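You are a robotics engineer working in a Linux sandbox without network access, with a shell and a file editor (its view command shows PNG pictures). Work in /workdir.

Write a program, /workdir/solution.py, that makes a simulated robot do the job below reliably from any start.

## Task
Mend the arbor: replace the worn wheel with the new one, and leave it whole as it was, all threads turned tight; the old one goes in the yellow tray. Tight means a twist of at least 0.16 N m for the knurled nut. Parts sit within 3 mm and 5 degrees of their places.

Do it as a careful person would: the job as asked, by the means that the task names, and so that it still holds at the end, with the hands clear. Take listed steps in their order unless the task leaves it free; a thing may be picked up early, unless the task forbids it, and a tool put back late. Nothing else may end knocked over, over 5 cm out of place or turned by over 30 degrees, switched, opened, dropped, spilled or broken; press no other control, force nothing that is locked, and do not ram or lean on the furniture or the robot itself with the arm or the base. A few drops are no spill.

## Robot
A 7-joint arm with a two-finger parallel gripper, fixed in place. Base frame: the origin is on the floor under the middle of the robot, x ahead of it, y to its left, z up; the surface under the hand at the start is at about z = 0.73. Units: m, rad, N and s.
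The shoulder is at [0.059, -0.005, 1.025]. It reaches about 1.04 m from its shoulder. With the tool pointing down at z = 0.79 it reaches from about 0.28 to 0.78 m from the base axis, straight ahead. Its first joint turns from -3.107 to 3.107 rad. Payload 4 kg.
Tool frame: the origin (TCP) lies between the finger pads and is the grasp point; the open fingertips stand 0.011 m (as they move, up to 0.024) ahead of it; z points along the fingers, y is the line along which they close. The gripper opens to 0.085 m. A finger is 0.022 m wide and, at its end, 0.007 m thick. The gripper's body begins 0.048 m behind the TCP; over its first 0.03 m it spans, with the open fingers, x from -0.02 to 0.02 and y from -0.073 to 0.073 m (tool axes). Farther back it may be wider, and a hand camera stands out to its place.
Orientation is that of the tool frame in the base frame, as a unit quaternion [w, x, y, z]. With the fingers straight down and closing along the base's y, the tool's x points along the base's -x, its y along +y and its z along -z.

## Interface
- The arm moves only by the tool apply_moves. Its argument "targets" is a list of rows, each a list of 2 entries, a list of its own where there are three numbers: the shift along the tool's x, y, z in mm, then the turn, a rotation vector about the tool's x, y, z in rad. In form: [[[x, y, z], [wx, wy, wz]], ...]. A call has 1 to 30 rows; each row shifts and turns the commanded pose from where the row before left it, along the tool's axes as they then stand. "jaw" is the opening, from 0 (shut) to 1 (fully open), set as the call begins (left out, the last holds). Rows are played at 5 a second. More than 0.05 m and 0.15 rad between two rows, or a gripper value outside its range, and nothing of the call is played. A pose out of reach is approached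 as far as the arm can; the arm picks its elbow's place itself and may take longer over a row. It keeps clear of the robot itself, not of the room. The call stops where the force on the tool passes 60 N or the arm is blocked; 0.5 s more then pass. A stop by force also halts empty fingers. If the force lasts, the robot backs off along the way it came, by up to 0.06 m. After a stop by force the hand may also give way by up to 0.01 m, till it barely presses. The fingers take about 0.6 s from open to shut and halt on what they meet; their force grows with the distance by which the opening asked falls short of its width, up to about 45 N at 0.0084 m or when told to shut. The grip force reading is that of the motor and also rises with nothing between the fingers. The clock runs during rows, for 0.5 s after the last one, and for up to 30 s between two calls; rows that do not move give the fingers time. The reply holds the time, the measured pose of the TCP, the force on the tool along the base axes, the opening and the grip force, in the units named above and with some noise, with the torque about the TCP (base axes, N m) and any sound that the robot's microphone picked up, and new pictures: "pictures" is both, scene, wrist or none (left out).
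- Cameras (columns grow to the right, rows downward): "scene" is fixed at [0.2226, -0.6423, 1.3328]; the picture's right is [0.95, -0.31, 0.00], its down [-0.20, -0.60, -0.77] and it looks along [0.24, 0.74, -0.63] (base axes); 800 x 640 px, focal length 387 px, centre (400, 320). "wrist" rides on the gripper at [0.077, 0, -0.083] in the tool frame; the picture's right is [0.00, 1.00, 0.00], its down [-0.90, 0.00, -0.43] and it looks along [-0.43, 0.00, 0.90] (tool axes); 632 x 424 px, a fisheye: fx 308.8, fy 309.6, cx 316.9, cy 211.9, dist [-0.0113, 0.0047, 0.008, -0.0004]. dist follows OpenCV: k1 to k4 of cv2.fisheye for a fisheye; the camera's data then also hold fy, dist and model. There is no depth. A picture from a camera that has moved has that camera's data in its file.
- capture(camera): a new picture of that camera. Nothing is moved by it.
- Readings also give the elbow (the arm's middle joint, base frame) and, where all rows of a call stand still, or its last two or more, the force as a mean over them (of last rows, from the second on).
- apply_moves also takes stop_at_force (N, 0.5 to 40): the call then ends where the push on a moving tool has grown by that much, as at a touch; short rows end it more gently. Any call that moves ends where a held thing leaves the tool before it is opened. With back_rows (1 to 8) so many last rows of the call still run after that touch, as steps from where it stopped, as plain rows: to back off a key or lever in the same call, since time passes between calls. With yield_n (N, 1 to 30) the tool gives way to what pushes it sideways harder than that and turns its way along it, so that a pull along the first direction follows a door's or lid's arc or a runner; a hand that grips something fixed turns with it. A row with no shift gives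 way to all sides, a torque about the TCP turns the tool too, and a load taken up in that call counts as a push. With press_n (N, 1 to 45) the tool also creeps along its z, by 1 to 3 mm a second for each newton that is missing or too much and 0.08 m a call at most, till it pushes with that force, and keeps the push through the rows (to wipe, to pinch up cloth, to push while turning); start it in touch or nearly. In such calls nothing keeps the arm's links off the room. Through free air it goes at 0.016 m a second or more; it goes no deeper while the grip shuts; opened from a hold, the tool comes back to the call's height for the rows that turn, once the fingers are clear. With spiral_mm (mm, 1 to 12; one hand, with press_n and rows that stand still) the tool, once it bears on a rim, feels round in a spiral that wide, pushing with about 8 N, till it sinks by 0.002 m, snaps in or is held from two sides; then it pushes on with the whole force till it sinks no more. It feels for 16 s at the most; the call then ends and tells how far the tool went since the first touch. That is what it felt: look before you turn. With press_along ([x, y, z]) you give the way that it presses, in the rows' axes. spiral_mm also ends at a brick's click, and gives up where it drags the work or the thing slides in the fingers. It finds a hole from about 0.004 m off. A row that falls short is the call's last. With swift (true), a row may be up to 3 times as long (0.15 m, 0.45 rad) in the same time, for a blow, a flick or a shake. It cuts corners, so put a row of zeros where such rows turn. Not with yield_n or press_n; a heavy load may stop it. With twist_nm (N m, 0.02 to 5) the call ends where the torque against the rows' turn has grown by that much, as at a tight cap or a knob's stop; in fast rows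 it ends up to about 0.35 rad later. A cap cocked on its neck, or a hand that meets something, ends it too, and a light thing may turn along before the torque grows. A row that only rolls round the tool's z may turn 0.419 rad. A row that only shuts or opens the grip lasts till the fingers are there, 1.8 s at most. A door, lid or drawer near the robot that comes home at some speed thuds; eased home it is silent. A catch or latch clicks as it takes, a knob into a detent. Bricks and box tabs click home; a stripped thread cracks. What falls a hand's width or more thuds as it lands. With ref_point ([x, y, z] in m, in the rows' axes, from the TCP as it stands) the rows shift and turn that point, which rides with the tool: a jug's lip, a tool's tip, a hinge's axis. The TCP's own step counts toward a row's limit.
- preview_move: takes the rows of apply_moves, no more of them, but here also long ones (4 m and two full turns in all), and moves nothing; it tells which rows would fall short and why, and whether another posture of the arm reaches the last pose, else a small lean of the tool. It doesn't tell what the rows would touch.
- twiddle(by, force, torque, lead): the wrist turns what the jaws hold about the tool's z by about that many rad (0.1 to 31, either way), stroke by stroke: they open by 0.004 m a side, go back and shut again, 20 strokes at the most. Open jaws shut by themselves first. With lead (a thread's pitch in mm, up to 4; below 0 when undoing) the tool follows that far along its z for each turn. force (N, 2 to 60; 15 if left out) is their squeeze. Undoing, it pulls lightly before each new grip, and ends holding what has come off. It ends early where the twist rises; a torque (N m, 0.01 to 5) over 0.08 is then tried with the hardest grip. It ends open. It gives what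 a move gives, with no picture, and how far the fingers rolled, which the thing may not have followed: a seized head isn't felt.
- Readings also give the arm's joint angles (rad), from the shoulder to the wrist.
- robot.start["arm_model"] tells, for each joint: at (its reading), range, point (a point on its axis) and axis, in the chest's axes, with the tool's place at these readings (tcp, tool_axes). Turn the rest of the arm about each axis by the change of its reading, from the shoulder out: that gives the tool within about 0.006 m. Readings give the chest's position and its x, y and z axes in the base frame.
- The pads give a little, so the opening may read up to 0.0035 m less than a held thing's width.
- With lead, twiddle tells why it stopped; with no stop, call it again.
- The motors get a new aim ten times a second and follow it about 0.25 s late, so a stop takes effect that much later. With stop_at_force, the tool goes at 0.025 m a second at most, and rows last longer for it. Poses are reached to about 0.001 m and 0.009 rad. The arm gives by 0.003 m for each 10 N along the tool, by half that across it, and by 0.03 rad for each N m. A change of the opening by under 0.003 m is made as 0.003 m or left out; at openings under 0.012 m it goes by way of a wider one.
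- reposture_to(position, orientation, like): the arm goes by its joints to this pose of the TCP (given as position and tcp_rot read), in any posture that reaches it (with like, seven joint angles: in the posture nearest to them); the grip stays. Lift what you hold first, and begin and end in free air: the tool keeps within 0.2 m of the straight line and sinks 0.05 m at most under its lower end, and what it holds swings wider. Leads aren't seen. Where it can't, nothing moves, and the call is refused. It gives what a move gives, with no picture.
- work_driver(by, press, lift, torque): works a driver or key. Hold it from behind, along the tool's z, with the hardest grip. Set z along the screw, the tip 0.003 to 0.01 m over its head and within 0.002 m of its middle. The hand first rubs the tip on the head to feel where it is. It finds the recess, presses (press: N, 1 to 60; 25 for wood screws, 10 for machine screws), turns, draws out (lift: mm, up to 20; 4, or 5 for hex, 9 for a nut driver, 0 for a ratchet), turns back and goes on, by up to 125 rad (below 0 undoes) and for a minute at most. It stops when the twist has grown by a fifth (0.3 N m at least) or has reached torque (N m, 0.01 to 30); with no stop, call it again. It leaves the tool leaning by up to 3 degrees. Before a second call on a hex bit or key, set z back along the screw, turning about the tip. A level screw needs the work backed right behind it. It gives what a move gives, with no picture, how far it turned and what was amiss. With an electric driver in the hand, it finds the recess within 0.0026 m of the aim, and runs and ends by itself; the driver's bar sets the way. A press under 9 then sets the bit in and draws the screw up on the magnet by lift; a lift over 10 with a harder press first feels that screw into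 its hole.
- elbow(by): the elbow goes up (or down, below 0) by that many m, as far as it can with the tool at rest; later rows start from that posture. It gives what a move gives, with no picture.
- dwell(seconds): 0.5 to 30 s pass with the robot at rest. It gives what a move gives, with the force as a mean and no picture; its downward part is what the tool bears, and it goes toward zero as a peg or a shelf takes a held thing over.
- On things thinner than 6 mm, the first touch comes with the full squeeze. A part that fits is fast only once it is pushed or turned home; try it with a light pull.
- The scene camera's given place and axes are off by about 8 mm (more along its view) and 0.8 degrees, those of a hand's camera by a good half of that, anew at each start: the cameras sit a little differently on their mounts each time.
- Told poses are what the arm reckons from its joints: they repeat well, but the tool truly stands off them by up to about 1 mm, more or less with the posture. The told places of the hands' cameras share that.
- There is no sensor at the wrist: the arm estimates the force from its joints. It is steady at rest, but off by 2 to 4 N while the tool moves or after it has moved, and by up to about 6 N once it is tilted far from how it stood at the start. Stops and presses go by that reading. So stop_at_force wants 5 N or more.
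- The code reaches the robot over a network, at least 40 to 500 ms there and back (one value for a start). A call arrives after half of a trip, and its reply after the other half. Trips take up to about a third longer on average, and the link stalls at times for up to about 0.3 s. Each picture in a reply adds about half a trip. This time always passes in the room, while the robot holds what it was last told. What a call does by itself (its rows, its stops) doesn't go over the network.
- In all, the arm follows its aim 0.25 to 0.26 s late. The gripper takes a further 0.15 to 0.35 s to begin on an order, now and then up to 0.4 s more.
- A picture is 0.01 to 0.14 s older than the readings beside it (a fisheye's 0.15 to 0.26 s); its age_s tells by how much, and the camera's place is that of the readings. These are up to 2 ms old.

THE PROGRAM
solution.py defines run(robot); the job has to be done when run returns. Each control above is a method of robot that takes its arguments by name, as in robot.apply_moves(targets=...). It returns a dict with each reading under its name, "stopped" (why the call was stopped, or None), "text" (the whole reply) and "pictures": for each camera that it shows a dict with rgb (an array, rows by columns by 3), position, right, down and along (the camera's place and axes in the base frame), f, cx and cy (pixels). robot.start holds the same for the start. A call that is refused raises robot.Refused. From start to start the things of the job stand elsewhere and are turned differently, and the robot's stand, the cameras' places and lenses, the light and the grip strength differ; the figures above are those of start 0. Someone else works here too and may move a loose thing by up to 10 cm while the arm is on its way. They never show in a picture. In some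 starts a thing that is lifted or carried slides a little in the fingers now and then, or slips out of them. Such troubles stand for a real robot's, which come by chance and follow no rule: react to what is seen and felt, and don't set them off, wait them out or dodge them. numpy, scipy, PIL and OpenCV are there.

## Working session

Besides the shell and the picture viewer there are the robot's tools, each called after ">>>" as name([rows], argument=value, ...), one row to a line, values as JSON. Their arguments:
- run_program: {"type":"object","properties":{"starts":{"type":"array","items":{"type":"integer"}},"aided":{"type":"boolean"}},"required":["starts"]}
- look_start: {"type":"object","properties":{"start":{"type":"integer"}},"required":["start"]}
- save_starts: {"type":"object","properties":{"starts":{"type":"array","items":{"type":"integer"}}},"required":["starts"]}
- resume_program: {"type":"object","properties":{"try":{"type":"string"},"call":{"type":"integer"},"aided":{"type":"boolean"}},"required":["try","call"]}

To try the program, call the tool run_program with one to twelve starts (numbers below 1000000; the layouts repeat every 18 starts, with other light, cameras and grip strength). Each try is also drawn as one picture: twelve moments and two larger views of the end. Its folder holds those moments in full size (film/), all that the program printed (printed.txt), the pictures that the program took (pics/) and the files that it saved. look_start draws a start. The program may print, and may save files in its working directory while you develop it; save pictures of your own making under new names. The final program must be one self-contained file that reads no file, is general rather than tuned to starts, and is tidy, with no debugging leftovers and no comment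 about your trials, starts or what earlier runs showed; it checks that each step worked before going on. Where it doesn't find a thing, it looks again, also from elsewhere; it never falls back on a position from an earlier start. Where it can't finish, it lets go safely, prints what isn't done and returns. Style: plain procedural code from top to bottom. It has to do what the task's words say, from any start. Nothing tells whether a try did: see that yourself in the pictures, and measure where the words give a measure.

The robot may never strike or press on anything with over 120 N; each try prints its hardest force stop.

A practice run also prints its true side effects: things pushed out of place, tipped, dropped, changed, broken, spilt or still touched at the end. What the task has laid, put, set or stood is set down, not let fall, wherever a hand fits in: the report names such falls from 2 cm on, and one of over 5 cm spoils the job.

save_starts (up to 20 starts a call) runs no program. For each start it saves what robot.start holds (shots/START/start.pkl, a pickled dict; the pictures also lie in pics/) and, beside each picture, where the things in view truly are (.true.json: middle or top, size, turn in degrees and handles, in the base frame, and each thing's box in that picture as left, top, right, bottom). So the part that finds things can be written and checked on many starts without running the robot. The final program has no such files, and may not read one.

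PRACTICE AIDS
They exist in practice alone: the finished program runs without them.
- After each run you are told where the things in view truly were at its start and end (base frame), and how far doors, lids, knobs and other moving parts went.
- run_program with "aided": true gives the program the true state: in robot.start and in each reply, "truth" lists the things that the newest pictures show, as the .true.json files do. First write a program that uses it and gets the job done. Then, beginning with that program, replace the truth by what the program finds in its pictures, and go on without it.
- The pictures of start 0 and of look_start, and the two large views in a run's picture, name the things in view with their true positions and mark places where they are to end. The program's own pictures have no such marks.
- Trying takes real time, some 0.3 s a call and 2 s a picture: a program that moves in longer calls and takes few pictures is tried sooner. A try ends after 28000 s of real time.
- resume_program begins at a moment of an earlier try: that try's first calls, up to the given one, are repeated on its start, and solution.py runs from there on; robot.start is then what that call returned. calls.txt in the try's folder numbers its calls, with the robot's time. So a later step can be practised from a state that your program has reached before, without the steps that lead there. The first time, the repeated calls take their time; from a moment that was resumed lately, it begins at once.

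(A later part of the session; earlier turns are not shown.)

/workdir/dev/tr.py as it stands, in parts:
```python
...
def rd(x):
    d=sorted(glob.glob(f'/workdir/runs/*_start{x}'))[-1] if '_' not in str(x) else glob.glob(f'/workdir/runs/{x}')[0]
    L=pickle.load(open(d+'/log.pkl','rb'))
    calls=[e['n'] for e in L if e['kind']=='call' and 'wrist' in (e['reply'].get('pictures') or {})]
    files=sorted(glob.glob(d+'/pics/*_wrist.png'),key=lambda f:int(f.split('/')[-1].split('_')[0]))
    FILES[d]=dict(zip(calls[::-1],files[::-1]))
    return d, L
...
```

```bash
cd /workdir; sed -n 420,942p dev/main.py
```

```text
                bench.places[name] = found
                return found, picture
            place, z = found, near
    raise Mishap(f"the {name} is nowhere to be seen")


def arc_points(arcs):
    """Rows of radius, height, angle and contrast weights, spread along the arcs."""
    points = []
    for radius, height, first, last, contrast in arcs:
        count = max(6, int(np.radians(last - first) * max(radius, 6) / 1.5))
        for angle in np.radians(first + (last - first) * (np.arange(count) + 0.5) / count):
            points += [[radius / 1000, height / 1000, side * angle, *contrast] for side in (1, -1)]
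    return np.array(points)


def axis_of(state):
    return np.array([state[3], state[4], 1.0]) / np.linalg.norm([state[3], state[4], 1.0])


def outline(picture, points, state, turn=0.0, grow=1.0):
    """Pixels of a part's arcs; state holds its place (3 numbers), its slope (2) and the camera's mount (6)."""
    axis = axis_of(state)
    across = np.cross(axis, picture["position"] - state[:3])
    across /= np.linalg.norm(across)
    radius, height, angle = grow * points[:, 0:1], points[:, 1:2], points[:, 2:3] + turn
    rim = radius * (np.cos(angle) * np.cross(across, axis) + np.sin(angle) * across)
    return project(picture, state[:3] + height * axis + rim, state[5:])


def trace_edges(picture, points, state, span, slack):
    """Finds the edges within span pixels of the outline, after sliding that by up to slack pixels."""
    pixels = outline(picture, points, state)
    normals = (outline(picture, points, state, turn=0.01) - pixels)[:, ::-1] * [1, -1]
    normals /= np.linalg.norm(normals, axis=1, keepdims=True)
    normals *= np.sign(((outline(picture, points, state, grow=1.01) - pixels) * normals).sum(1, keepdims=True))

    def contrast(places):
        step = sample(picture, places - normals[:, None]) - sample(picture, places + normals[:, None])
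        return (step * points[:, None, 3:]).sum(-1)

    slides = np.mgrid[-slack:slack + 1, -slack:slack + 1].reshape(2, -1).T
    merit = np.tanh(contrast(pixels[:, None] + slides) / 25).mean(0)
    pixels = pixels + slides[np.argmax(merit)]
    span = min(span, round(np.ptp(pixels, axis=0).max() / 10))
    steps = np.arange(-span, span + 0.01, 0.25)
    profile = contrast(pixels[:, None] + steps[:, None] * normals[:, None])
    peak, strength = steps[profile.argmax(1)], profile.max(1)
    share = np.maximum(profile - 0.7 * strength[:, None], 0) * (np.abs(steps - peak[:, None]) < 2)
    offsets = (share * steps).sum(1) / (share.sum(1) + 1e-9)
    weights = (np.abs(peak) < span) * (strength > 4) * np.tanh(strength / 15)
    return pixels + offsets[:, None] * normals, normals, weights


def fit(part, pictures, place, axis, doubt, slack=20):
    """Fits the part's arcs to the pictures; doubt gives the uncertainty of the leading entries of the state.

    Returns the state and the share of the outline that lies on edges in the worst picture.
    """
    points, doubt = arc_points(part.arcs), np.array(doubt)
    guess = np.r_[place, axis[:2] / axis[2], hand.mount]
    change = np.zeros(len(doubt))

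    def state_of(change):
        return guess + np.pad(change * doubt, (0, len(guess) - len(doubt)))

    def misses(change):
        return np.array([((outline(picture, points, state_of(change)) - pixels) * normals).sum(1)
                         for picture, (pixels, normals, _) in zip(pictures, edges)])

    for span in (7, 4, 3, 2):
        edges = [trace_edges(picture, points, state_of(change), span, slack) for picture in pictures]
        weights = np.array([weight for _, _, weight in edges])
        change = least_squares(lambda c: np.r_[np.arcsinh(misses(c) * weights).ravel(), 2 * c], change, max_nfev=15).x
        slack = 0
    return state_of(change), ((weights > 0) * (np.abs(misses(change)) < 1.3)).mean(1).min()


def lying_doubt(part):
    """How well a lying part's place and slope are known before a fit; only the wheels show their slope."""
    return [0.01, 0.01, 0.006] + [0.2 if part.radius > 0.02 else 0.02] * 2


def fit_lying(part, pictures, place):
    """The place and axis of a lying part; it may lean on something, so several slopes are tried."""
    slopes = [[0.3 * np.cos(turn), 0.3 * np.sin(turn), 1] for turn in np.arange(6) * np.pi / 3]
    fits = [fit(part, pictures, place, np.array(axis), lying_doubt(part))
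            for axis in [UP] + (slopes if part.radius > 0.02 else [])]
    state, quality = max(fits, key=lambda found: found[1] - 0.2 * np.hypot(*found[0][3:5]))
    if quality < 0.5:
        raise Mishap(f"the {part.name} is not where it was seen")
    return state[:3], axis_of(state) if np.hypot(*state[3:5]) > 0.08 else UP


def check_grip():
    """Measures how the held part lies in the fingers, and tells whether it could be made out."""
    part, axes = hand.part, tool_axes()
    expected_axis = -frame(attitude()[0], attitude()[1] - hand.pitch)[:, 2]
    state, quality = fit(part, [snap()], position(), expected_axis, [0.004] * 3 + [0.05] * 2)
    if quality < 0.5:
        return False
    offset, axis = axes.T @ (state[:3] - hand.reply["position"]), axes.T @ axis_of(state)
    set_held(part, offset * [1, 0, 1], np.arctan2(axis[0], -axis[2]))
    return True


# ---------------------------------------------------------------- the steps

def retry(step, *arguments):
    """Repeats a step that has gone wrong; each step picks up from the state in which it finds things."""
    for _ in range(TRIES - 1):
        try:
            return step(*arguments)
        except Mishap as mishap:
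            print(f"Trying again: {mishap}.")
    return step(*arguments)


def take_stock():
    """Makes sure that the arbor, the tray and the new wheel are all there."""
    spotters = {"arbor": spot_arbor, "tray": spot_tray, NEW_WHEEL.name: lambda picture: spot_part(picture, NEW_WHEEL)}
    for place in SURVEY:
        picture = look(np.array(place), safe_height() + 0.13)
        for name in spotters.keys() - bench.places.keys():
            found = spotters[name](picture)
            if found is not None:
                bench.places[name] = found
        if len(bench.places) == len(spotters):
            return
    raise Mishap("no sight of the " + " and the ".join(spotters.keys() - bench.places.keys()))


def measure_arbor():
    """Finds the spindle from all round, which also shows how the camera sits, and feels the nut's height."""
    top = at(search("arbor", spot_arbor)[0], TABLE + ARBOR_HEIGHT)
    pictures = [look(top[:2] + [-0.04, aside], safe_height() + 0.13) for aside in (-0.12, 0.12)]
    for turn, aside in ((-2.1, 0), (-0.8, -0.04), (0, 0), (0.8, 0.04), (2.1, 0)):
        travel(at(top, safe_height()) + frame(bearing(top)) @ [-abs(aside) / 4, -aside, 0], bearing(top) + turn)
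        pictures.append(snap())
    mount_doubt = [1e-6] * 2 + [0.004] * 3 + [0.006] * 3
    state, quality = fit(STACK, pictures, top, UP, [0.01, 0.01, 0.004] + mount_doubt, slack=28)
    if quality < 0.5:
        raise Mishap("the spindle could not be made out")
    bench.top, bench.stack = state[:3], None
    felt = stack_height()
    if abs(felt - bench.top[2]) > 0.008:
        raise Mishap("the nut is not where it was seen")
    state, _ = fit(STACK, pictures, at(state, felt), UP, [0.01, 0.01, 0.0001] + mount_doubt, slack=28)
    bench.top, hand.mount = state[:3], state[5:]


def stack_height():
    """Feels how high the parts on the spindle reach, with a fingertip on either side of it."""
    if bench.stack is None:
        rise()
        set_opening(0.018)
        travel(at(bench.top, safe_height()), np.clip(attitude()[0], *swing_limits()))
        bench.stack = lower(bench.top[2] - WORN_WHEEL.seat + FINGERTIP) - FINGERTIP
        go(position() + 0.003 * UP)
    return bench.stack


def swing_limits():
    return bearing(bench.top) - SWING, bearing(bench.top) + SWING


def seated_height(part):
    return bench.top[2] - part.seat + part.height


def is_on_spindle(part):
    return stack_height() > seated_height(part) - part.height / 2


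def reach_for_stack(part, height, yaw):
    """Puts the open fingers round the part on the spindle whose top is at that height."""
    tcp = at(bench.top, height - part.height + part.depth)
    rise()
    set_opening(2 * part.radius + 0.012)
    travel(at(tcp, height + FINGERTIP + 0.006), yaw)
    if lower(tcp[2], beyond=0.0) > tcp[2] + 0.002:
        raise Mishap(f"the fingers do not get round the {part.name}")


def unscrew(height):
    """Turns the nut off stroke by stroke, pulling lightly to feel when it is free; height is the TCP's."""
    first, last = swing_limits()
    for _ in range(14):
        grip(NUT)
        start = position()[2]
        roll(last - attitude()[0], lift=0.0045)
        if position()[2] > start + 0.003:
            return
        height = min(height + STROKE_RISE, position()[2])
        release(NUT)
        roll(first - attitude()[0])
        go(at(bench.top, height), first)
    raise Mishap("the nut does not come off")


def lift_off(part):
    height = stack_height()
    bench.stack = None
    if part is NUT:
        reach_for_stack(part, height, swing_limits()[0])
        unscrew(height - part.height + part.depth)
    else:
        reach_for_stack(part, max(height, seated_height(part)), bearing(bench.top))
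        grip(part)
    carry(part, [0, 0, part.depth - part.height])
    if go(at(position(), safe_height()), step=0.005, stop_at_force=20):
        release(part)
        raise Mishap(f"the {part.name} sticks on the spindle")


def set_down(place, floor, yaw):
    """Sets the held part down, level, on a floor of that height."""
    part = hand.part
    top = at(place, floor + part.height)
    travel(top + 0.045 * UP, yaw, hand.pitch)
    if lower(top[2], beyond=0.012) > top[2] + 0.014:
        raise Mishap(f"something is in the way of the {part.name}")
    bench.places[part.name] = position()
    release(part)
    rise()


def free_place():
    """A free piece of the table near the arbor."""
    for turn in (0.0, -0.9, 0.9, -1.6, 1.6):
        view = bench.top - 0.16 * frame(bearing(bench.top) + turn)[:, 0]
        free = cv2.medianBlur(colour_map(look(view[:2], safe_height()), TABLE)["table"], 5)
        room = cv2.distanceTransform(free, cv2.DIST_L2, 5) / 1000
        room *= (distance(MAP, bench.top) > 0.135) & (np.abs(distance(MAP, hand.shoulder) - 0.49) < 0.15)
        place = best_cell(np.minimum(room, 0.07) - 0.05 * distance(MAP, view))
        if room[cell(place)] > 0.045:
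            return place
    raise Mishap("there is no free room on the table")


def turning_yaw(place):
    """The yaw at which the hand can lean far either way, clear of the arbor and of the robot itself."""
    def room(yaw):
        arm = at(place, 0.0) + np.outer(np.linspace(-0.26, 0.18, 12), frame(yaw)[:, 0])
        reach = distance(arm, hand.shoulder)
        return min(distance(arm, bench.top).min(), reach.min() - 0.2, 0.82 - reach.max(), 0.14)

    return max(bearing(place) + np.linspace(-2, 2, 41), key=lambda yaw: room(yaw) - 0.002 * abs(yaw - bearing(place)))


def park(place=None):
    place = free_place() if place is None else place
    set_down(place, TABLE, turning_yaw(place) if abs(hand.pitch) > 0.1 else attitude()[0])


def lay_in_tray():
    middle, yaw, whole = tray_outline(search("tray", spot_tray)[1])
    if not whole:
        raise Mishap("the tray is not in full view")
    set_down(middle, TRAY_FLOOR, yaw)


def take_off(part):
    """Takes the part off the spindle; the worn wheel goes in the tray, the others on the table."""
    place = None
    if not hand.part and is_on_spindle(part):
        place = None if part is WORN_WHEEL else free_place()
        lift_off(part)
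    if hand.part is WORN_WHEEL:
        lay_in_tray()
    elif hand.part:
        park(place)
    if is_on_spindle(part):
        raise Mishap(f"the {part.name} is still on the spindle")


def grip_point(part, middle, yaw, lean, square=0.0):
    """Where the TCP grips the part; a hand that is not square to it takes it with the pads' lower corners."""
    along = frame(yaw, 0.6 * lean + 0.4 * square)[:, 2]
    return middle - along * (part.depth - part.height / 2) + 0.008 * abs(lean - square) * UP


def plan_grip(part, middle, axis, overview):
    """The TCP, yaw and lean that best grip the part: in reach, square to it and clear of other things."""
    colours, away = colour_map(overview, middle[2]), distance(MAP, middle) - part.radius
    raised = middle[2] - part.height / 2 > TABLE + 0.005
    level = colours["table"] | (colours["wood"] | colours["pale"] & ~colours["dim"]) * raised
    ground = max(level, colours["yellow"], colours["blue"], key=lambda mask: mask[away < 0.015].sum())
    free = cv2.morphologyEx((ground | (away < 0.003)).astype(np.uint8), cv2.MORPH_CLOSE, np.ones((5, 5)))
    room = cv2.distanceTransform(free, cv2.DIST_L2, 5)
    pads = np.array([[x, side * (part.radius + y), 0] for x in np.linspace(-0.011, 0.011, 5)
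                     for y in (0.006, 0.014) for side in (1, -1)])
    plans = []
    for yaw in bearing(middle) + np.arange(-SWING, SWING + 0.01, 0.06):
        upright = frame(yaw)
        square, askew = -np.arcsin(axis @ upright[:, 0]), abs(axis @ upright[:, 1])
        if axis[2] < 0.5:
            square, askew = 0.0, min(askew, abs(axis @ upright[:, 0]) + 0.06)
        cost = (80 * askew + abs(yaw - bearing(middle)) - min(room[cell(middle + pads @ upright.T)].min(), 10)
                + sum(10 * np.cos(yaw - failed) ** 20 for failed in bench.blocked))
        for lean in square + np.arange(-10, 11) * 0.05:
            tcp, axes = grip_point(part, middle, yaw, lean, square), frame(yaw, lean)
            body = tcp + HAND_OUTLINE @ axes.T
            fouls = (distance(body, bench.top) < 0.04) & (body[:, 2] < bench.top[2] + 0.01)
            if overreach(tcp - 0.05 * axes[:, 2], axes) < 0 and overreach(tcp, axes) < 0 and not fouls.any():
                plans.append((cost + 25 * abs(lean - square), tcp, yaw, lean))
    if not plans:
        raise Mishap(f"the {part.name} lies where the hand cannot get at it")
    return min(plans, key=lambda plan: plan[0])[1:]


def close_in(part, place, tcp, yaw, lean, width=None):
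    """Comes in along the fingers and grips the part, which is at that place."""
    back = -0.045 * frame(yaw, lean)[:, 2]
    set_opening(2 * part.radius + 0.012)
    go(tcp + back, yaw, lean)
    for _ in range(2):
        if not go(tcp, yaw, lean, step=0.004, stop_at_force=7):
            break
    if position()[2] > tcp[2] + 0.003:
        bench.blocked.append(yaw)
        go(tcp + back, yaw, lean)
        raise Mishap(f"the fingers do not get round the {part.name}")
    grip(part, width)
    bench.blocked.clear()
    carry(part, tool_axes().T @ (place - position()) * [1, 0, 1])


def tip(part, middle, yaw, lean, by, place, width=None):
    """Grips the part and sets it down at the place, on its rim, with the hand's lean changed by that much."""
    tcp = grip_point(part, middle, yaw, lean)
    travel(tcp - 0.055 * frame(yaw, lean)[:, 2], yaw, lean)
    close_in(part, middle, tcp, yaw, lean, width)
    set_held(part, hand.offset + frame(0.0, lean + by).T @ UP * (part.height - part.radius), lean + by)
    park(place)


def turn_over():
    """Turns the held part over on the table: on to its rim, and from there on to its other face."""
    part, place = hand.part, free_place()
    park(place)
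    tip(part, at(bench.places[part.name], TABLE + part.height / 2), turning_yaw(place), -0.55, 1.55, place)
    tip(part, at(place, TABLE + part.radius), turning_yaw(place), 0.0, 0.8, place)


def lay_flat(part):
    """Tips over a part that stands on its rim; if it can be had only by its faces, it is first stood in the open."""
    place = free_place()
    for _ in range(2):
        overview = search(part.name, lambda picture: standing_outline(picture, part)[0])[1]
        found, axis = standing_outline(overview, part)
        middle = at(found, TABLE + part.radius)
        _, yaw, lean = plan_grip(part, middle, axis, overview)
        if abs(axis @ frame(yaw)[:, 1]) < 0.7:
            return tip(part, middle, yaw, lean, 0.8 if lean < 0.25 else -0.8, place)
        tip(part, middle, yaw, lean, -lean, place, width=part.height)


def pick_up(part):
    """Finds the part wherever it lies, takes a second look from just above it and grips it."""
    try:
        found, overview = search(part.name, lambda picture: spot_part(picture, part))
    except Mishap:
        if part.name not in bench.fallen:
            raise
        lay_flat(part)
        found, overview = search(part.name, lambda picture: spot_part(picture, part))
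    pictures, place = [overview], at(found, TABLE + 0.004 + part.height)
    for _ in range(4):
        place, axis = fit_lying(part, pictures, place)
        tcp, yaw, lean = plan_grip(part, place - axis * part.height / 2, axis, overview)
        if len(pictures) > 1 and np.abs(np.subtract(attitude(), (yaw, lean))).max() < 0.3:
            break
        travel(tcp - 0.055 * frame(yaw, lean)[:, 2], yaw, lean)
        pictures.append(snap())
    close_in(part, place, tcp, yaw, lean)
    axis = tool_axes().T @ axis
    hand.pitch = np.arctan2(axis[0], -axis[2])
    go(position() - 0.045 * tool_axes()[:, 2])
    if part is FLANGE and part.name in bench.fallen and shows_flat_face(pictures[-1], place):
        turn_over()
        raise Mishap("the flange lay upside down")


def slide_on():
    """Slides the held part down the spindle; the nut is turned until its thread has caught."""
    part = hand.part
    rest = seated_height(part) + (THREAD_LENGTH if part is NUT else 0.0)
    above = at(bench.top, bench.top[2] + part.height + 0.007)
    travel(at(above, safe_height()), bearing(above) + np.pi / 2 - 2 * hand.pitch, hand.pitch)
    if not check_grip():
        park()
        raise Mishap(f"the {part.name} has shifted in the fingers")
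    go(above, attitude()[0], hand.pitch)
    go(above, attitude()[0], hand.pitch)
    bench.stack = None
    if lower(rest) > rest + 0.003:
        play([STILL] * 2, press_n=10, spiral_mm=6)
        if lower(rest) > rest + 0.003:
            park()
            raise Mishap(f"the {part.name} does not go on the spindle")
    if part is NUT:
        set_opening(0.0)
        go(position() - 0.0025 * UP, swing_limits()[0], hand.pitch, twist_nm=1.0)
        start = position()
        go(start + 0.004 * UP)
        if position()[2] > start[2] + 0.0025:
            if part.name in bench.fallen:
                turn_over()
            raise Mishap("the nut's thread has not caught")
        go(position() - 0.003 * UP)
    release(part)


def put_on(part):
    """Puts the part on the spindle and feels that it sits there."""
    highest = seated_height(part) + (THREAD_LENGTH if part is NUT else 0.0) + 0.002
    if not hand.part and not is_on_spindle(part):
        pick_up(part)
    if hand.part:
        slide_on()
    if not is_on_spindle(part):
        raise Mishap(f"the {part.name} is not on the spindle")
    if stack_height() > highest:
        lift_off(part)
        park()
        raise Mishap(f"the {part.name} did not sit right")


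def tighten():
    """Runs the nut down, then turns it on slowly; the twist shows as the change of torque on letting go."""
    first, last = swing_limits()
    reach_for_stack(NUT, stack_height(), last)
    bench.stack, height, twist = None, position()[2], 0.0
    for _ in range(14):
        grip(NUT)
        if roll(first + 0.8 - attitude()[0], lift=-0.8 * STROKE_RISE, twist_nm=0.25):
            torques = []
            for angle in (-0.4, -0.18, -0.18):
                roll(angle, step=0.04)
                torques.append(hand.reply["wrist_torque"][2])
            release(NUT)
            twist = max(torques) - hand.reply["wrist_torque"][2]
            if twist > TIGHT:
                break
        else:
            release(NUT)
            height = max(height - 0.8 * STROKE_RISE, bench.top[2] - NUT.height + NUT.depth)
        roll(last - attitude()[0])
        go(at(bench.top, height), last)
    if twist <= TIGHT:
        raise Mishap("the nut does not come tight")
    if abs(stack_height() - bench.top[2]) > 0.002:
        raise Mishap("the nut does not sit at its old height")


def stow_worn_wheel():
    """Looks into the tray, and fetches the worn wheel if it is not there."""
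    for _ in range(2):
        if hand.part:
            lay_in_tray()
        middle, picture = search("tray", spot_tray)
        found = spot_part(picture, WORN_WHEEL)
        if found is not None and np.all(np.abs((at(found - middle, 0) @ frame(tray_outline(picture)[1]))[1::-1])
                                        < TRAY_SIZE / 2 - 0.02):
            return
        pick_up(WORN_WHEEL)
    raise Mishap("the worn wheel is not in the tray")


def let_go():
    """Sets down whatever is held, and takes the hand clear."""
    try:
        if hand.part:
            park()
    except Mishap:
        if hand.part:
            go(at(position(), TABLE), step=0.003, stop_at_force=7)
    set_held(None)
    set_opening(hand.reply["width"] + 0.012)
    rise()
    go(position() + 0.08 * UP - 0.1 * frame(bearing(position()))[:, 0])


def begin():
    """Brings the arm into a posture from which the hand can turn far either way."""
    x, y, z, w = Rotation.from_matrix(frame(0.0)).as_quat()
    hand.reply = hand.robot.reposture_to(position=[0.55, 0.0, TABLE + 0.35], orientation=[w, x, y, z],
                                         like=[0, 0.4, 0, 1.3, 0, 1.4, 0])


def run(robot):
    joints = np.array(robot.start["arm_model"]["point"]) + robot.start["chest position"]
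    hand.robot, hand.reply, hand.shoulder, hand.mount = robot, robot.start, at(joints[0], joints[1, 2]), np.zeros(6)
    hand.aim = 0.0, 0.0
    set_held(None)
    bench.tint, bench.top, bench.stack = None, np.array([0, 0, TABLE + ARBOR_HEIGHT]), None
    bench.places, bench.fallen, bench.blocked = {}, set(), []
    steps = [
        ("get ready", begin),
        ("find the things", take_stock),
        ("measure the arbor", measure_arbor),
        ("take the nut off", take_off, NUT),
        ("take the flange off", take_off, FLANGE),
        ("take the worn wheel off", take_off, WORN_WHEEL),
        ("put the worn wheel in the tray", stow_worn_wheel),
        ("put the new wheel on", put_on, NEW_WHEEL),
        ("put the flange on", put_on, FLANGE),
        ("put the nut on", put_on, NUT),
        ("tighten the nut", tighten),
        ("check the tray", stow_worn_wheel),
    ]
    try:
        while steps:
            retry(*steps[0][1:])
            steps.pop(0)
        print("Done: the new wheel is on, the nut is tight and the worn wheel is in the tray.")
    except (Mishap, robot.Refused) as reason:
        print(f"Stopped: {reason}. Not done: " + ", ".join(step[0] for step in steps) + ".")
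    try:
        let_go()
    except (Mishap, robot.Refused) as reason:
        print(f"The hand could not be taken clear: {reason}.")
```

```bash
cd /workdir; cat dev/tr.py dev/build.sh dev/devlog.py dev/ed.py dev/resume.py; cat /tmp/sab.py; cat dev/t9.py; ls runs | tail -30
```

```text
import pickle, sys, glob, numpy as np, json
from PIL import Image
FILES={}
def rd(x):
    d=sorted(glob.glob(f'/workdir/runs/*_start{x}'))[-1] if '_' not in str(x) else glob.glob(f'/workdir/runs/{x}')[0]
    L=pickle.load(open(d+'/log.pkl','rb'))
    calls=[e['n'] for e in L if e['kind']=='call' and 'wrist' in (e['reply'].get('pictures') or {})]
    files=sorted(glob.glob(d+'/pics/*_wrist.png'),key=lambda f:int(f.split('/')[-1].split('_')[0]))
    FILES[d]=dict(zip(calls[::-1],files[::-1]))
    return d, L
def picture(d,p):
    import cv2
    p=dict(p); p['rgb']=np.array(Image.open(FILES[d][p['call']]).convert('RGB'))
    p['image']=cv2.GaussianBlur(p['rgb'].astype(np.float32),(0,0),0.8); p['image']=np.dstack([p['image'],p['image'].std(-1)]); return p
def truth(r): return {('lower' if t['name']=='arbor flange' and t['centre'][2]==0.816 else t['name']):t for t in r.get('truth',[])}
def R(x,n=4): return np.round(np.array(x,float),n).tolist()
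def line(e):
    if e['kind']=='call':
        r=e['reply']; kw={k:(round(v,3) if isinstance(v,float) else v) for k,v in e['kw'].items() if k!='targets'}
        ch='>'.join(c for c in e['chain'][1:] if c not in('retry','play'))[-46:]
        if 'position' not in r:
            return f"{e['n']} SNAP {ch} "+' '.join(f"{k[:6]}{t['centre']}/{t['tilt']}" for k,t in truth(r).items() if k in('knurled nut','arbor flange','new wheel','worn wheel'))
        return f"{e['n']} {r['time_s']:.0f}s {ch} x{len(e['kw'].get('targets',[]))} {kw or ''} p{R(r['position'])} F{R(r['contact_force'],0)} Tz{r['wrist_torque'][2]} w{r['width']} {(r['stopped'] or '')[:70]}"
    if e['kind']=='mishap': return f"   !! {e['name']}: {e['text']}"
    if e['name']=='fit': return f"   fit {e['args'][0]} n{len(e['args'][1])} {R(e['out'][0][:5])} q{e['out'][1]:.2f}"+(f" mount{R(e['out'][0][5:]*1000,1)}" if e['args'][0]=='arbor' else '')
    if e['name']=='check_grip': return f"   check_grip {e['out']} {R(e['offset']*1000,1)} {e['pitch']:.3f}"
    if e['name'] in('snap','lower'): return None
    return f"   {e['name']} {e['out']}"
if __name__=='__main__':
    d,L=rd(sys.argv[1]); a,b=int(sys.argv[2]),int(sys.argv[3])
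    for e in L:
        if a<=e['n']<=b and line(e): print(line(e))
#!/bin/bash
cd /workdir/dev; cat main.py devlog.py "$@" > ../solution.py; python3 -c "import ast;ast.parse(open('/workdir/solution.py').read())"


# ---------------------------------------------------------------- DEV
import pickle as _pk, traceback as _tb, sys as _sys
_LOG = []
_N = SimpleNamespace(call=0)
def _slim(v):
    if isinstance(v, dict): return {k: _slim(x) for k, x in v.items() if k not in ("rgb", "image")}
    if isinstance(v, (list, tuple)): return [_slim(x) for x in v]
    if isinstance(v, SimpleNamespace): return v.name
    if callable(v): return getattr(v, "__name__", "fn")
    return v
class _Proxy:
    def __init__(self, robot): self._r = robot; self.start = robot.start; self.Refused = robot.Refused
    def __getattr__(self, name):
        def call(**kw):
            chain = []; f = _sys._getframe(1)
            while f:
                if f.f_code.co_name in _FUNCS: chain.append(f.f_code.co_name)
                f = f.f_back
            r = getattr(self._r, name)(**kw); _N.call += 1
            for p in (r.get("pictures") or {}).values(): p["call"] = _N.call
            _LOG.append(dict(kind="call", n=_N.call, name=name, kw=kw, reply=_slim(dict(r)), chain=chain[::-1], part=_slim(getattr(hand, "part", None))))
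            return r
        return call
_FUNCS = {k for k, v in list(globals().items()) if callable(v) and getattr(v, "__globals__", None) is globals() and not k.startswith("_")}
def _wrap(name):
    f = globals()[name]
    def g(*a, **k):
        try: out = f(*a, **k)
        except Mishap as e:
            _LOG.append(dict(kind="mishap", name=name, n=_N.call, text=str(e))); raise
        _LOG.append(dict(kind="fn", name=name, n=_N.call, args=_slim(a), kw=k, out=_slim(out), mount=hand.mount.copy(), tint=bench.tint, top=bench.top.copy(), offset=hand.offset.copy(), pitch=hand.pitch))
        return out
    globals()[name] = g
for _n in ("fit", "spot_part", "spot_arbor", "tray_outline", "check_grip", "plan_grip", "stack_height", "lower", "take_off", "put_on", "tighten", "stow_worn_wheel", "measure_arbor", "snap", "set_down", "take_stock", "standing_outline", "shows_flat_face", "tip"):
    _wrap(_n)
_run = run
def run(robot):
    try:
        _run(_Proxy(robot))
        if "_after" in globals(): _after(hand.robot)
    except Exception:
        print(_tb.format_exc()[-1500:])
    finally:
        _pk.dump(_LOG, open("log.pkl", "wb"))
class Ed:
    def __init__(s,f='/workdir/dev/main.py'): s.f=f; s.s=open(f).read()
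    def __call__(s,a,b):
        assert s.s.count(a)==1,(s.s.count(a),a)
        s.s=s.s.replace(a,b)
    def fn(s,name,new):
        i=s.s.index(f'\ndef {name}(')+1
        j=s.s.find('\n\n\n',i); j=len(s.s)-1 if j<0 else j
        s.s=s.s[:i]+new.strip('\n')+s.s[j:]
    def save(s): open(s.f,'w').write(s.s)
# usage: resume.py RUN CALL body.py  -> solution.py that restores the state of that moment and runs body(robot)
import sys, subprocess
from tr import *
d,L=rd(sys.argv[1]); n=int(sys.argv[2])
fn=[e for e in L if e['kind']=='fn' and e['n']<=n][-1]
call=[e for e in L if e['kind']=='call' and e['n']==n][0]
places={}
for e in L:
    if e['kind']=='call' and e['n']<=n:
        for k,t in truth(e['reply']).items():
            key={'knurled nut':'nut','arbor flange':'flange','worn wheel':'worn wheel','new wheel':'new wheel','yellow tray':'tray'}.get(k)
            if key: places[key]=list(t.get('centre',t.get('top')))[:2]
pre=f'''
def _restore(robot):
    hand.robot, hand.reply, hand.shoulder, hand.mount = robot, robot.start, np.array([0.059,0,1.025]), np.array({fn['mount'].tolist()})
    hand.aim = attitude()
    part = {{p.name:p for p in (NUT,FLANGE,WORN_WHEEL,NEW_WHEEL)}}.get({call['part']!r})
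    set_held(part, {fn['offset'].tolist()} if part else (0,0,0), {float(fn['pitch'])} if part else 0.0)
    bench.tint, bench.top, bench.stack = {tuple(float(x) for x in fn['tint'])}, np.array({fn['top'].tolist()}), None
    bench.fallen = set()
    bench.places, bench.blocked = {{k:np.array(v) for k,v in {places}.items()}}, []
def _run(robot):
    _restore(robot); body(robot)
'''
open('/tmp/extra.py','w').write(pre+open(sys.argv[3]).read())
subprocess.run(['/workdir/dev/build.sh','/tmp/extra.py'])
_put_on = put_on
_N.done = False
def _stand(part):
    if not hand.part: pick_up(part)
    place = free_place(); park(place)
    tip(part, at(bench.places[part.name], TABLE + part.height / 2), turning_yaw(place), -0.55, 1.55, place)
def _flip(part):
    if not hand.part: pick_up(part)
    turn_over()
def put_on(part):
    if not _N.done:
        _N.done = True
        mode = int(bench.top[0] * 1e5) % 2
        print("mode", mode)
        retry(_stand if mode else _flip, FLANGE); bench.fallen.add(FLANGE.name)
        retry(_flip if mode else _stand, NUT); bench.fallen.add(NUT.name)
    return _put_on(part)
for _n in ("pick_up", "lay_flat", "turn_over"): _wrap(_n)
# summary of a batch: final tilts, mishaps, where slipped parts landed, twist
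from vv import *
for dd in sorted(glob.glob(f'/workdir/runs/{sys.argv[1]}_start*')):
    d,L=rd(dd.split('/')[-1]); T={}; out=[]; pend=[]; last=None; tw=[]; seen=set()
    for i,e in enumerate(L):
        if e['kind']=='call':
            t=truth(e['reply']) if e['name']=='capture' else {}; T.update(t)
            for k in list(pend):
                if k in t: out.append(f"->{k}{t[k]['centre']}/{t[k]['tilt']}"); pend.remove(k)
            if e['name']!='capture': last=e
            if 'tighten' in e['chain'] and e['name']=='apply_moves' and e['chain'][-2]=='roll' and len(e['kw']['targets']) in(6,12) and 'twist_nm' not in e['kw'] and e['reply']['width']<.03: tw.append(e['reply']['wrist_torque'][2])
        if e['kind']=='mishap' and e['n'] not in seen:
            seen.add(e['n']); out.append(f"[{e['n']} {e['text'][:40]}]")
            if 'slipped' in e['text']:
                pend.append([k for k,p in NAMES.items() if p.name==last['part']][0]); out.append(f"at{R(last['reply']['position'],3)} {'>'.join(last['chain'][2:-2])}")
    print(dd[-9:],'tilts',[T[k]['tilt'] for k in NAMES if k in T],'Tz',tw[-3:],*out)
020_start1024
020_start1039
020_start1042
020_start1044
020_start2003
020_start2007
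021_start1003
021_start1009
021_start1022
021_start1023
021_start1042
021_start2002
021_start2003
021_start2005
021_start2007
021_start58
021_start59
021_start61
022_start1003
022_start1008
022_start1009
022_start1012
022_start1013
022_start1017
022_start1021
022_start1022
022_start1023
022_start1024
022_start1042
022_start1044
```

```bash
cd /workdir/dev; python3 tr.py 022_start1021 362 398 | cut -c1-250; echo; python3 - <<'E'
from tr import *
import glob
# nut slide_on across all runs: rest height, pull rise, stack after
for dd in sorted(glob.glob('/workdir/runs/01[6-9]_start*')+glob.glob('/workdir/runs/02*_start*')):
    try: d,L=rd(dd.split('/')[-1])
    except Exception as ex: continue
    top=None; out=[]
    for i,e in enumerate(L):
        if e['kind']=='fn': top=e['top']
        if e['kind']=='fn' and e['name']=='lower':
            prev=[x for x in L[:i] if x['kind']=='call'][-1]
            if prev['part']=='nut' and 'slide_on' in prev['chain'] and 'park' not in prev['chain'] and 'turn_over' not in prev['chain']:
                cs=[x for x in L[i:i+12] if x['kind']=='call' and x['name']=='apply_moves'][:5]
                out.append(f"low{1000*(e['out']-top[2]):.1f}{'S' if prev['reply']['stopped'] else '-'} "+' '.join(f"{1000*(c['reply']['position'][2]-prev['reply']['position'][2]):.1f}/{c['reply']['contact_force'][2]:.0f}" for c in cs))
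                nx=[x for x in L[i:] if x['kind']=='fn' and x['name']=='stack_height']
                if nx: out.append(f"stack{1000*(nx[0]['out']-top[2]):.1f}")
    print(dd[-13:],' | '.join(out))
E
```

```text
362 706s run>put_on>put_on>pick_up>travel>go x4  p[0.6219, -0.0007, 0.8165] F[-0.0, 2.0, 0.0] Tz0.07 w0.0851 
363 SNAP run>put_on>put_on>pick_up>snap new wh[0.74, 0.005, 0.83]/0 arbor [0.74, 0.005, 0.844]/0 knurle[0.622, -0.001, 0.737]/180 worn w[0.754, -0.187, 0.742]/0
   fit nut n2 [0.6217, -0.0012, 0.7453, -0.0027, -0.0005] q1.00
   plan_grip [array([ 0.62165397, -0.00124565,  0.75814527]), np.float64(-0.5422178230319262), np.float64(0.0)]
364 708s run>put_on>put_on>pick_up>close_in>set_opening x1 {'jaw': 0.471} p[0.622, -0.0007, 0.8175] F[-0.0, 2.0, 0.0] Tz0.08 w0.04 
365 710s run>put_on>put_on>pick_up>close_in>go x2  p[0.6214, -0.0016, 0.8033] F[-1.0, 1.0, 1.0] Tz0.06 w0.04 
366 713s run>put_on>put_on>pick_up>close_in>go x13 {'stop_at_force': 7} p[0.6214, -0.0017, 0.7573] F[-0.0, 0.0, 1.0] Tz0.02 w0.04 
367 714s ut_on>put_on>pick_up>close_in>grip>set_opening x1 {'jaw': 0.0} p[0.6215, -0.0016, 0.7577] F[-1.0, 1.0, 1.0] Tz-0.04 w0.0273 
368 716s t_on>put_on>pick_up>close_in>carry>set_opening x1 {'jaw': 0.274} p[0.6215, -0.0017, 0.7577] F[-1.0, 1.0, 1.0] Tz-0.05 w0.0273 
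369 717s run>put_on>put_on>pick_up>go x3  p[0.6212, -0.0019, 0.8025] F[0.0, 2.0, 1.0] Tz0.05 w0.0273 
   pick_up None
370 719s run>put_on>put_on>slide_on>travel>rise>go x4  p[0.6219, -0.0017, 0.9039] F[-0.0, 2.0, -1.0] Tz0.0 w0.0273 
371 723s run>put_on>put_on>slide_on>travel>go x17  p[0.7383, 0.0041, 0.901] F[-1.0, 2.0, -1.0] Tz-0.01 w0.0273 
372 SNAP run>put_on>put_on>slide_on>check_grip>snap new wh[0.74, 0.005, 0.83]/0 arbor [0.74, 0.005, 0.844]/0 knurle[0.738, 0.004, 0.88]/180 worn w[0.754, -0.187, 0.742]/0
   fit nut n1 [0.7376, 0.0027, 0.8873, 0.0, -0.0055] q1.00
   check_grip True [-1.4, -0.0, 13.7] -0.007
373 724s run>put_on>put_on>slide_on>go x2  p[0.7398, 0.0062, 0.9006] F[-1.0, 1.0, 1.0] Tz-0.13 w0.0273 
374 725s run>put_on>put_on>slide_on>go x2  p[0.7392, 0.0058, 0.898] F[-1.0, 0.0, -1.0] Tz0.06 w0.0273 
375 728s run>put_on>put_on>slide_on>lower>go x7 {'stop_at_force': 7} p[0.7391, 0.0051, 0.8817] F[3.0, 0.0, 2.0] Tz0.1 w0.0273 
376 729s run>put_on>put_on>slide_on>set_opening x1 {'jaw': 0.0} p[0.7393, 0.0052, 0.8816] F[2.0, -1.0, 1.0] Tz-0.01 w0.0273 
377 736s run>put_on>put_on>slide_on>go x30 {'twist_nm': 1.0} p[0.7394, 0.0044, 0.879] F[3.0, 6.0, 0.0] Tz-0.02 w0.0273 
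378 736s run>put_on>put_on>slide_on>go x1 {'twist_nm': 1.0} p[0.7395, 0.0044, 0.879] F[3.0, 6.0, 0.0] Tz-0.03 w0.0273 
379 738s run>put_on>put_on>slide_on>go x2  p[0.7393, 0.0041, 0.8812] F[3.0, 5.0, -1.0] Tz-0.06 w0.0273 
380 739s run>put_on>put_on>slide_on>go x2  p[0.7393, 0.0041, 0.881] F[3.0, 5.0, 1.0] Tz-0.05 w0.0273 
381 740s run>put_on>put_on>slide_on>release>set_opening x1 {'jaw': 0.459} p[0.7395, 0.0039, 0.8809] F[-1.0, 2.0, 0.0] Tz-0.07 w0.0392 
382 742s t_on>put_on>is_on_spindle>stack_height>rise>go x2  p[0.7384, 0.0036, 0.8994] F[-0.0, 1.0, 1.0] Tz-0.09 w0.0392 
383 743s >put_on>is_on_spindle>stack_height>set_opening x1 {'jaw': 0.212} p[0.7381, 0.0034, 0.8995] F[-0.0, 1.0, 2.0] Tz-0.05 w0.0185 
384 744s on>put_on>is_on_spindle>stack_height>travel>go x2  p[0.7399, 0.0048, 0.9006] F[-2.0, 0.0, 0.0] Tz-0.07 w0.0185 
385 746s _on>put_on>is_on_spindle>stack_height>lower>go x21 {'stop_at_force': 7} p[0.7403, 0.0045, 0.8879] F[-2.0, 2.0, 2.0] Tz0.06 w0.0185 stopped in row 7: the force on the tool changed by as much as was aske
386 748s _on>put_on>is_on_spindle>stack_height>lower>go x17 {'stop_at_force': 7} p[0.7399, 0.0048, 0.888] F[-2.0, 2.0, 2.0] Tz-0.01 w0.0185 stopped in row 4: the force on the tool changed by as much as was aske
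387 749s un>put_on>put_on>is_on_spindle>stack_height>go x2  p[0.7396, 0.0045, 0.8903] F[-0.0, 2.0, 2.0] Tz-0.03 w0.0185 
   stack_height 0.8638
   stack_height 0.8638
   put_on None
   stack_height 0.8638
388 750s run>tighten>reach_for_stack>rise>go x2  p[0.7391, 0.0041, 0.9012] F[-2.0, 1.0, 1.0] Tz-0.12 w0.0185 
389 751s run>tighten>reach_for_stack>set_opening x1 {'jaw': 0.471} p[0.7391, 0.005, 0.901] F[-2.0, 2.0, -0.0] Tz-0.16 w0.0405 
390 758s run>tighten>reach_for_stack>travel>go x30  p[0.739, 0.0045, 0.9009] F[-0.0, 1.0, 2.0] Tz0.01 w0.0405 
391 760s run>tighten>reach_for_stack>travel>go x7  p[0.7394, 0.0046, 0.9009] F[-1.0, 0.0, 0.0] Tz0.05 w0.0405 
392 761s run>tighten>reach_for_stack>travel>go x2  p[0.7392, 0.0046, 0.8944] F[-1.0, 2.0, 1.0] Tz-0.02 w0.0405 
393 763s run>tighten>reach_for_stack>lower>go x7 {'stop_at_force': 7} p[0.7393, 0.0045, 0.8757] F[-1.0, 2.0, -0.0] Tz0.08 w0.0405 
394 765s run>tighten>grip>set_opening x1 {'jaw': 0.0} p[0.7394, 0.0046, 0.876] F[-1.0, 2.0, 0.0] Tz0.09 w0.0275 
395 770s run>tighten>roll x12 {'twist_nm': 0.25} p[0.7395, 0.0042, 0.876] F[-0.0, 1.0, 2.0] Tz-0.04 w0.0273 
396 771s run>tighten>release>set_opening x1 {'jaw': 0.459} p[0.7392, 0.0044, 0.8752] F[-1.0, 1.0, 0.0] Tz-0.03 w0.0392 
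397 775s run>tighten>roll x11  p[0.7398, 0.0045, 0.8752] F[-1.0, 2.0, 1.0] Tz-0.05 w0.0392 
398 777s run>tighten>go x2  p[0.7386, 0.0048, 0.8774] F[-0.0, 1.0, 1.0] Tz0.03 w0.0392 

016_start1003 low9.2S -0.8/4 -0.8/4 -0.8/-3 -0.8/2 -1.8/1 | stack8.2
016_start1009 low8.5S -0.8/1 -0.8/1 -0.8/-5 -0.8/-1 -0.7/2 | stack8.1
016_start1012 low8.8S -1.0/2 -1.0/3 -1.0/-3 -1.0/1 -1.7/0 | stack7.8
016_start1021 low8.8S -1.1/3 -1.1/4 -1.1/-2 -1.1/2 -2.4/2 | stack8.0
016_start1022 low8.0S -0.8/3 -0.8/3 -0.8/-6 -0.8/1 -2.3/-0 | stack8.0
016_start1023 
016_start1024 low8.7S -1.1/4 -1.1/4 -1.1/-3 -1.1/-1 -2.0/-0 | stack8.1
016_start1039 low8.8- -1.2/10 -1.2/10 -1.2/5 -1.2/8 -1.2/2 | stack8.4
016_start1042 low8.9S -0.5/0 -0.5/0 -0.5/-6 -0.5/-3 -0.3/0 | stack8.1
016_start1044 low8.0S -0.9/2 -0.9/2 -0.9/-4 -0.9/0 -2.1/-0 | stack8.3
s/016_start14 low9.2S -0.9/4 -0.9/4 -0.9/-4 -0.9/2 -1.8/1 | stack8.0
ns/016_start8 low8.9S -0.8/4 -0.8/4 -0.8/-4 -0.8/2 -2.3/-0 | stack7.8
s/017_start56 
020_start1003 low2.7- -2.6/-0 -2.6/-0 1.1/-0 23.8/-2 23.4/-1 | stack-14.5 | low8.7S -1.1/4 -1.1/4 -1.1/-3 -1.1/0 -1.0/-1 | stack8.1
020_start1009 low8.6S -0.9/4 -0.9/3 -0.8/-1 -0.9/2 -2.2/1 | stack7.9
020_start1012 low3.2- -2.6/-1 -2.6/-2 0.7/-0 23.0/-2 24.0/-0 | stack-14.3 | low10.2S -1.6/-0 -1.6/-0 -1.6/-9 -1.6/-4 -0.9/0 | stack8.6
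020_start1021 low2.6- -2.1/0 -2.1/1 1.3/-2 23.4/-0 24.6/1 | stack-14.6 | low9.2S -1.3/2 -1.3/2 -1.3/-3 -1.3/1 -2.4/1 | stack7.8
020_start1022 
020_start1023 low9.0S -1.1/1 -1.1/1 -1.1/-5 -1.1/-0 -1.8/0 | stack8.1
020_start1024 low8.8S -1.0/5 -1.0/5 -1.0/-2 -1.0/3 -2.1/1 | stack8.0
020_start1039 low9.2- -1.3/10 -1.3/10 -1.3/5 -1.3/7 -1.5/0 | stack8.0
020_start1042 low2.4- -2.3/2 -2.3/2 0.3/-2 24.5/0 23.2/1 | stack-14.5 | low2.7- -2.5/1 -2.4/1 1.5/1 23.6/-0 24.0/1 | stack-14.3 | low8.9S -0.7/4 -0.7/4 -0.7/-2 -0.7/1 -1.7/1 | stack8.3
020_start1044 low10.4S -3.2/-1 -3.1/-1 1.5/-1 15.1/-2 14.7/-3 | stack-14.4 | low8.6S -1.0/2 -1.0/2 -0.9/-4 -0.9/1 -1.8/-1 | stack8.1
020_start2003 
020_start2007 low9.2S -1.0/4 -1.0/4 -0.9/-1 -1.0/3 -1.0/0 | stack8.0
021_start1003 
021_start1009 
021_start1022 
021_start1023 
021_start1042 
021_start2002 
021_start2003 
021_start2005 
021_start2007 
s/021_start58 
s/021_start59 
s/021_start61 
022_start1003 low2.8- -0.1/-1 -2.3/1 -2.3/2 0.6/-2 23.3/-0 | stack-14.4 | low9.2S 0.0/1 -1.0/4 -1.0/4 -1.0/-3 -1.0/0 | stack8.1
022_start1008 low2.4- -0.1/0 -3.1/-2 -3.1/-1 1.2/-2 23.3/-1 | stack-14.8 | low8.8S 0.0/0 -1.1/3 -1.1/4 -1.0/-5 -1.0/1 | stack8.0
022_start1009 low8.8S 0.0/0 -0.7/2 -0.7/2 -0.7/-2 -0.7/1 | stack7.9
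022_start1012 low3.5- -0.1/1 -3.4/-1 -3.5/-1 0.5/-1 22.6/-2 | stack-14.4 | low8.7S 0.0/1 -1.1/3 -1.1/3 -1.1/-1 -1.1/3 | stack8.0
022_start1013 low1.5- 1.0/1 -2.1/1 -2.1/1 1.3/2 24.6/0 | stack-14.5 | low9.1S 0.0/1 -1.0/3 -1.0/3 -1.0/-3 -1.0/2 | stack8.1
022_start1017 low9.0S 0.0/0 -1.1/4 -1.1/4 -1.1/-2 -1.1/2 | stack8.1
022_start1021 low3.5- -0.1/1 -2.7/0 -2.7/0 -0.5/-1 -0.7/1 | stack-0.7
022_start1022 
022_start1023 low9.3S 0.0/-0 -0.6/0 -0.6/0 -0.6/0 -0.6/0 | stack0.5
022_start1024 low9.2S 0.1/1 -0.8/4 -0.8/4 -0.8/-4 -0.8/1 | stack8.2
022_start1042 low2.3- -0.1/-0 -2.3/1 -2.5/1 1.0/0 24.0/-0 | stack-14.8 | low8.3S 0.0/2 -0.7/4 -0.7/4 -0.6/-3 -0.6/2 | stack7.9
022_start1044 
```

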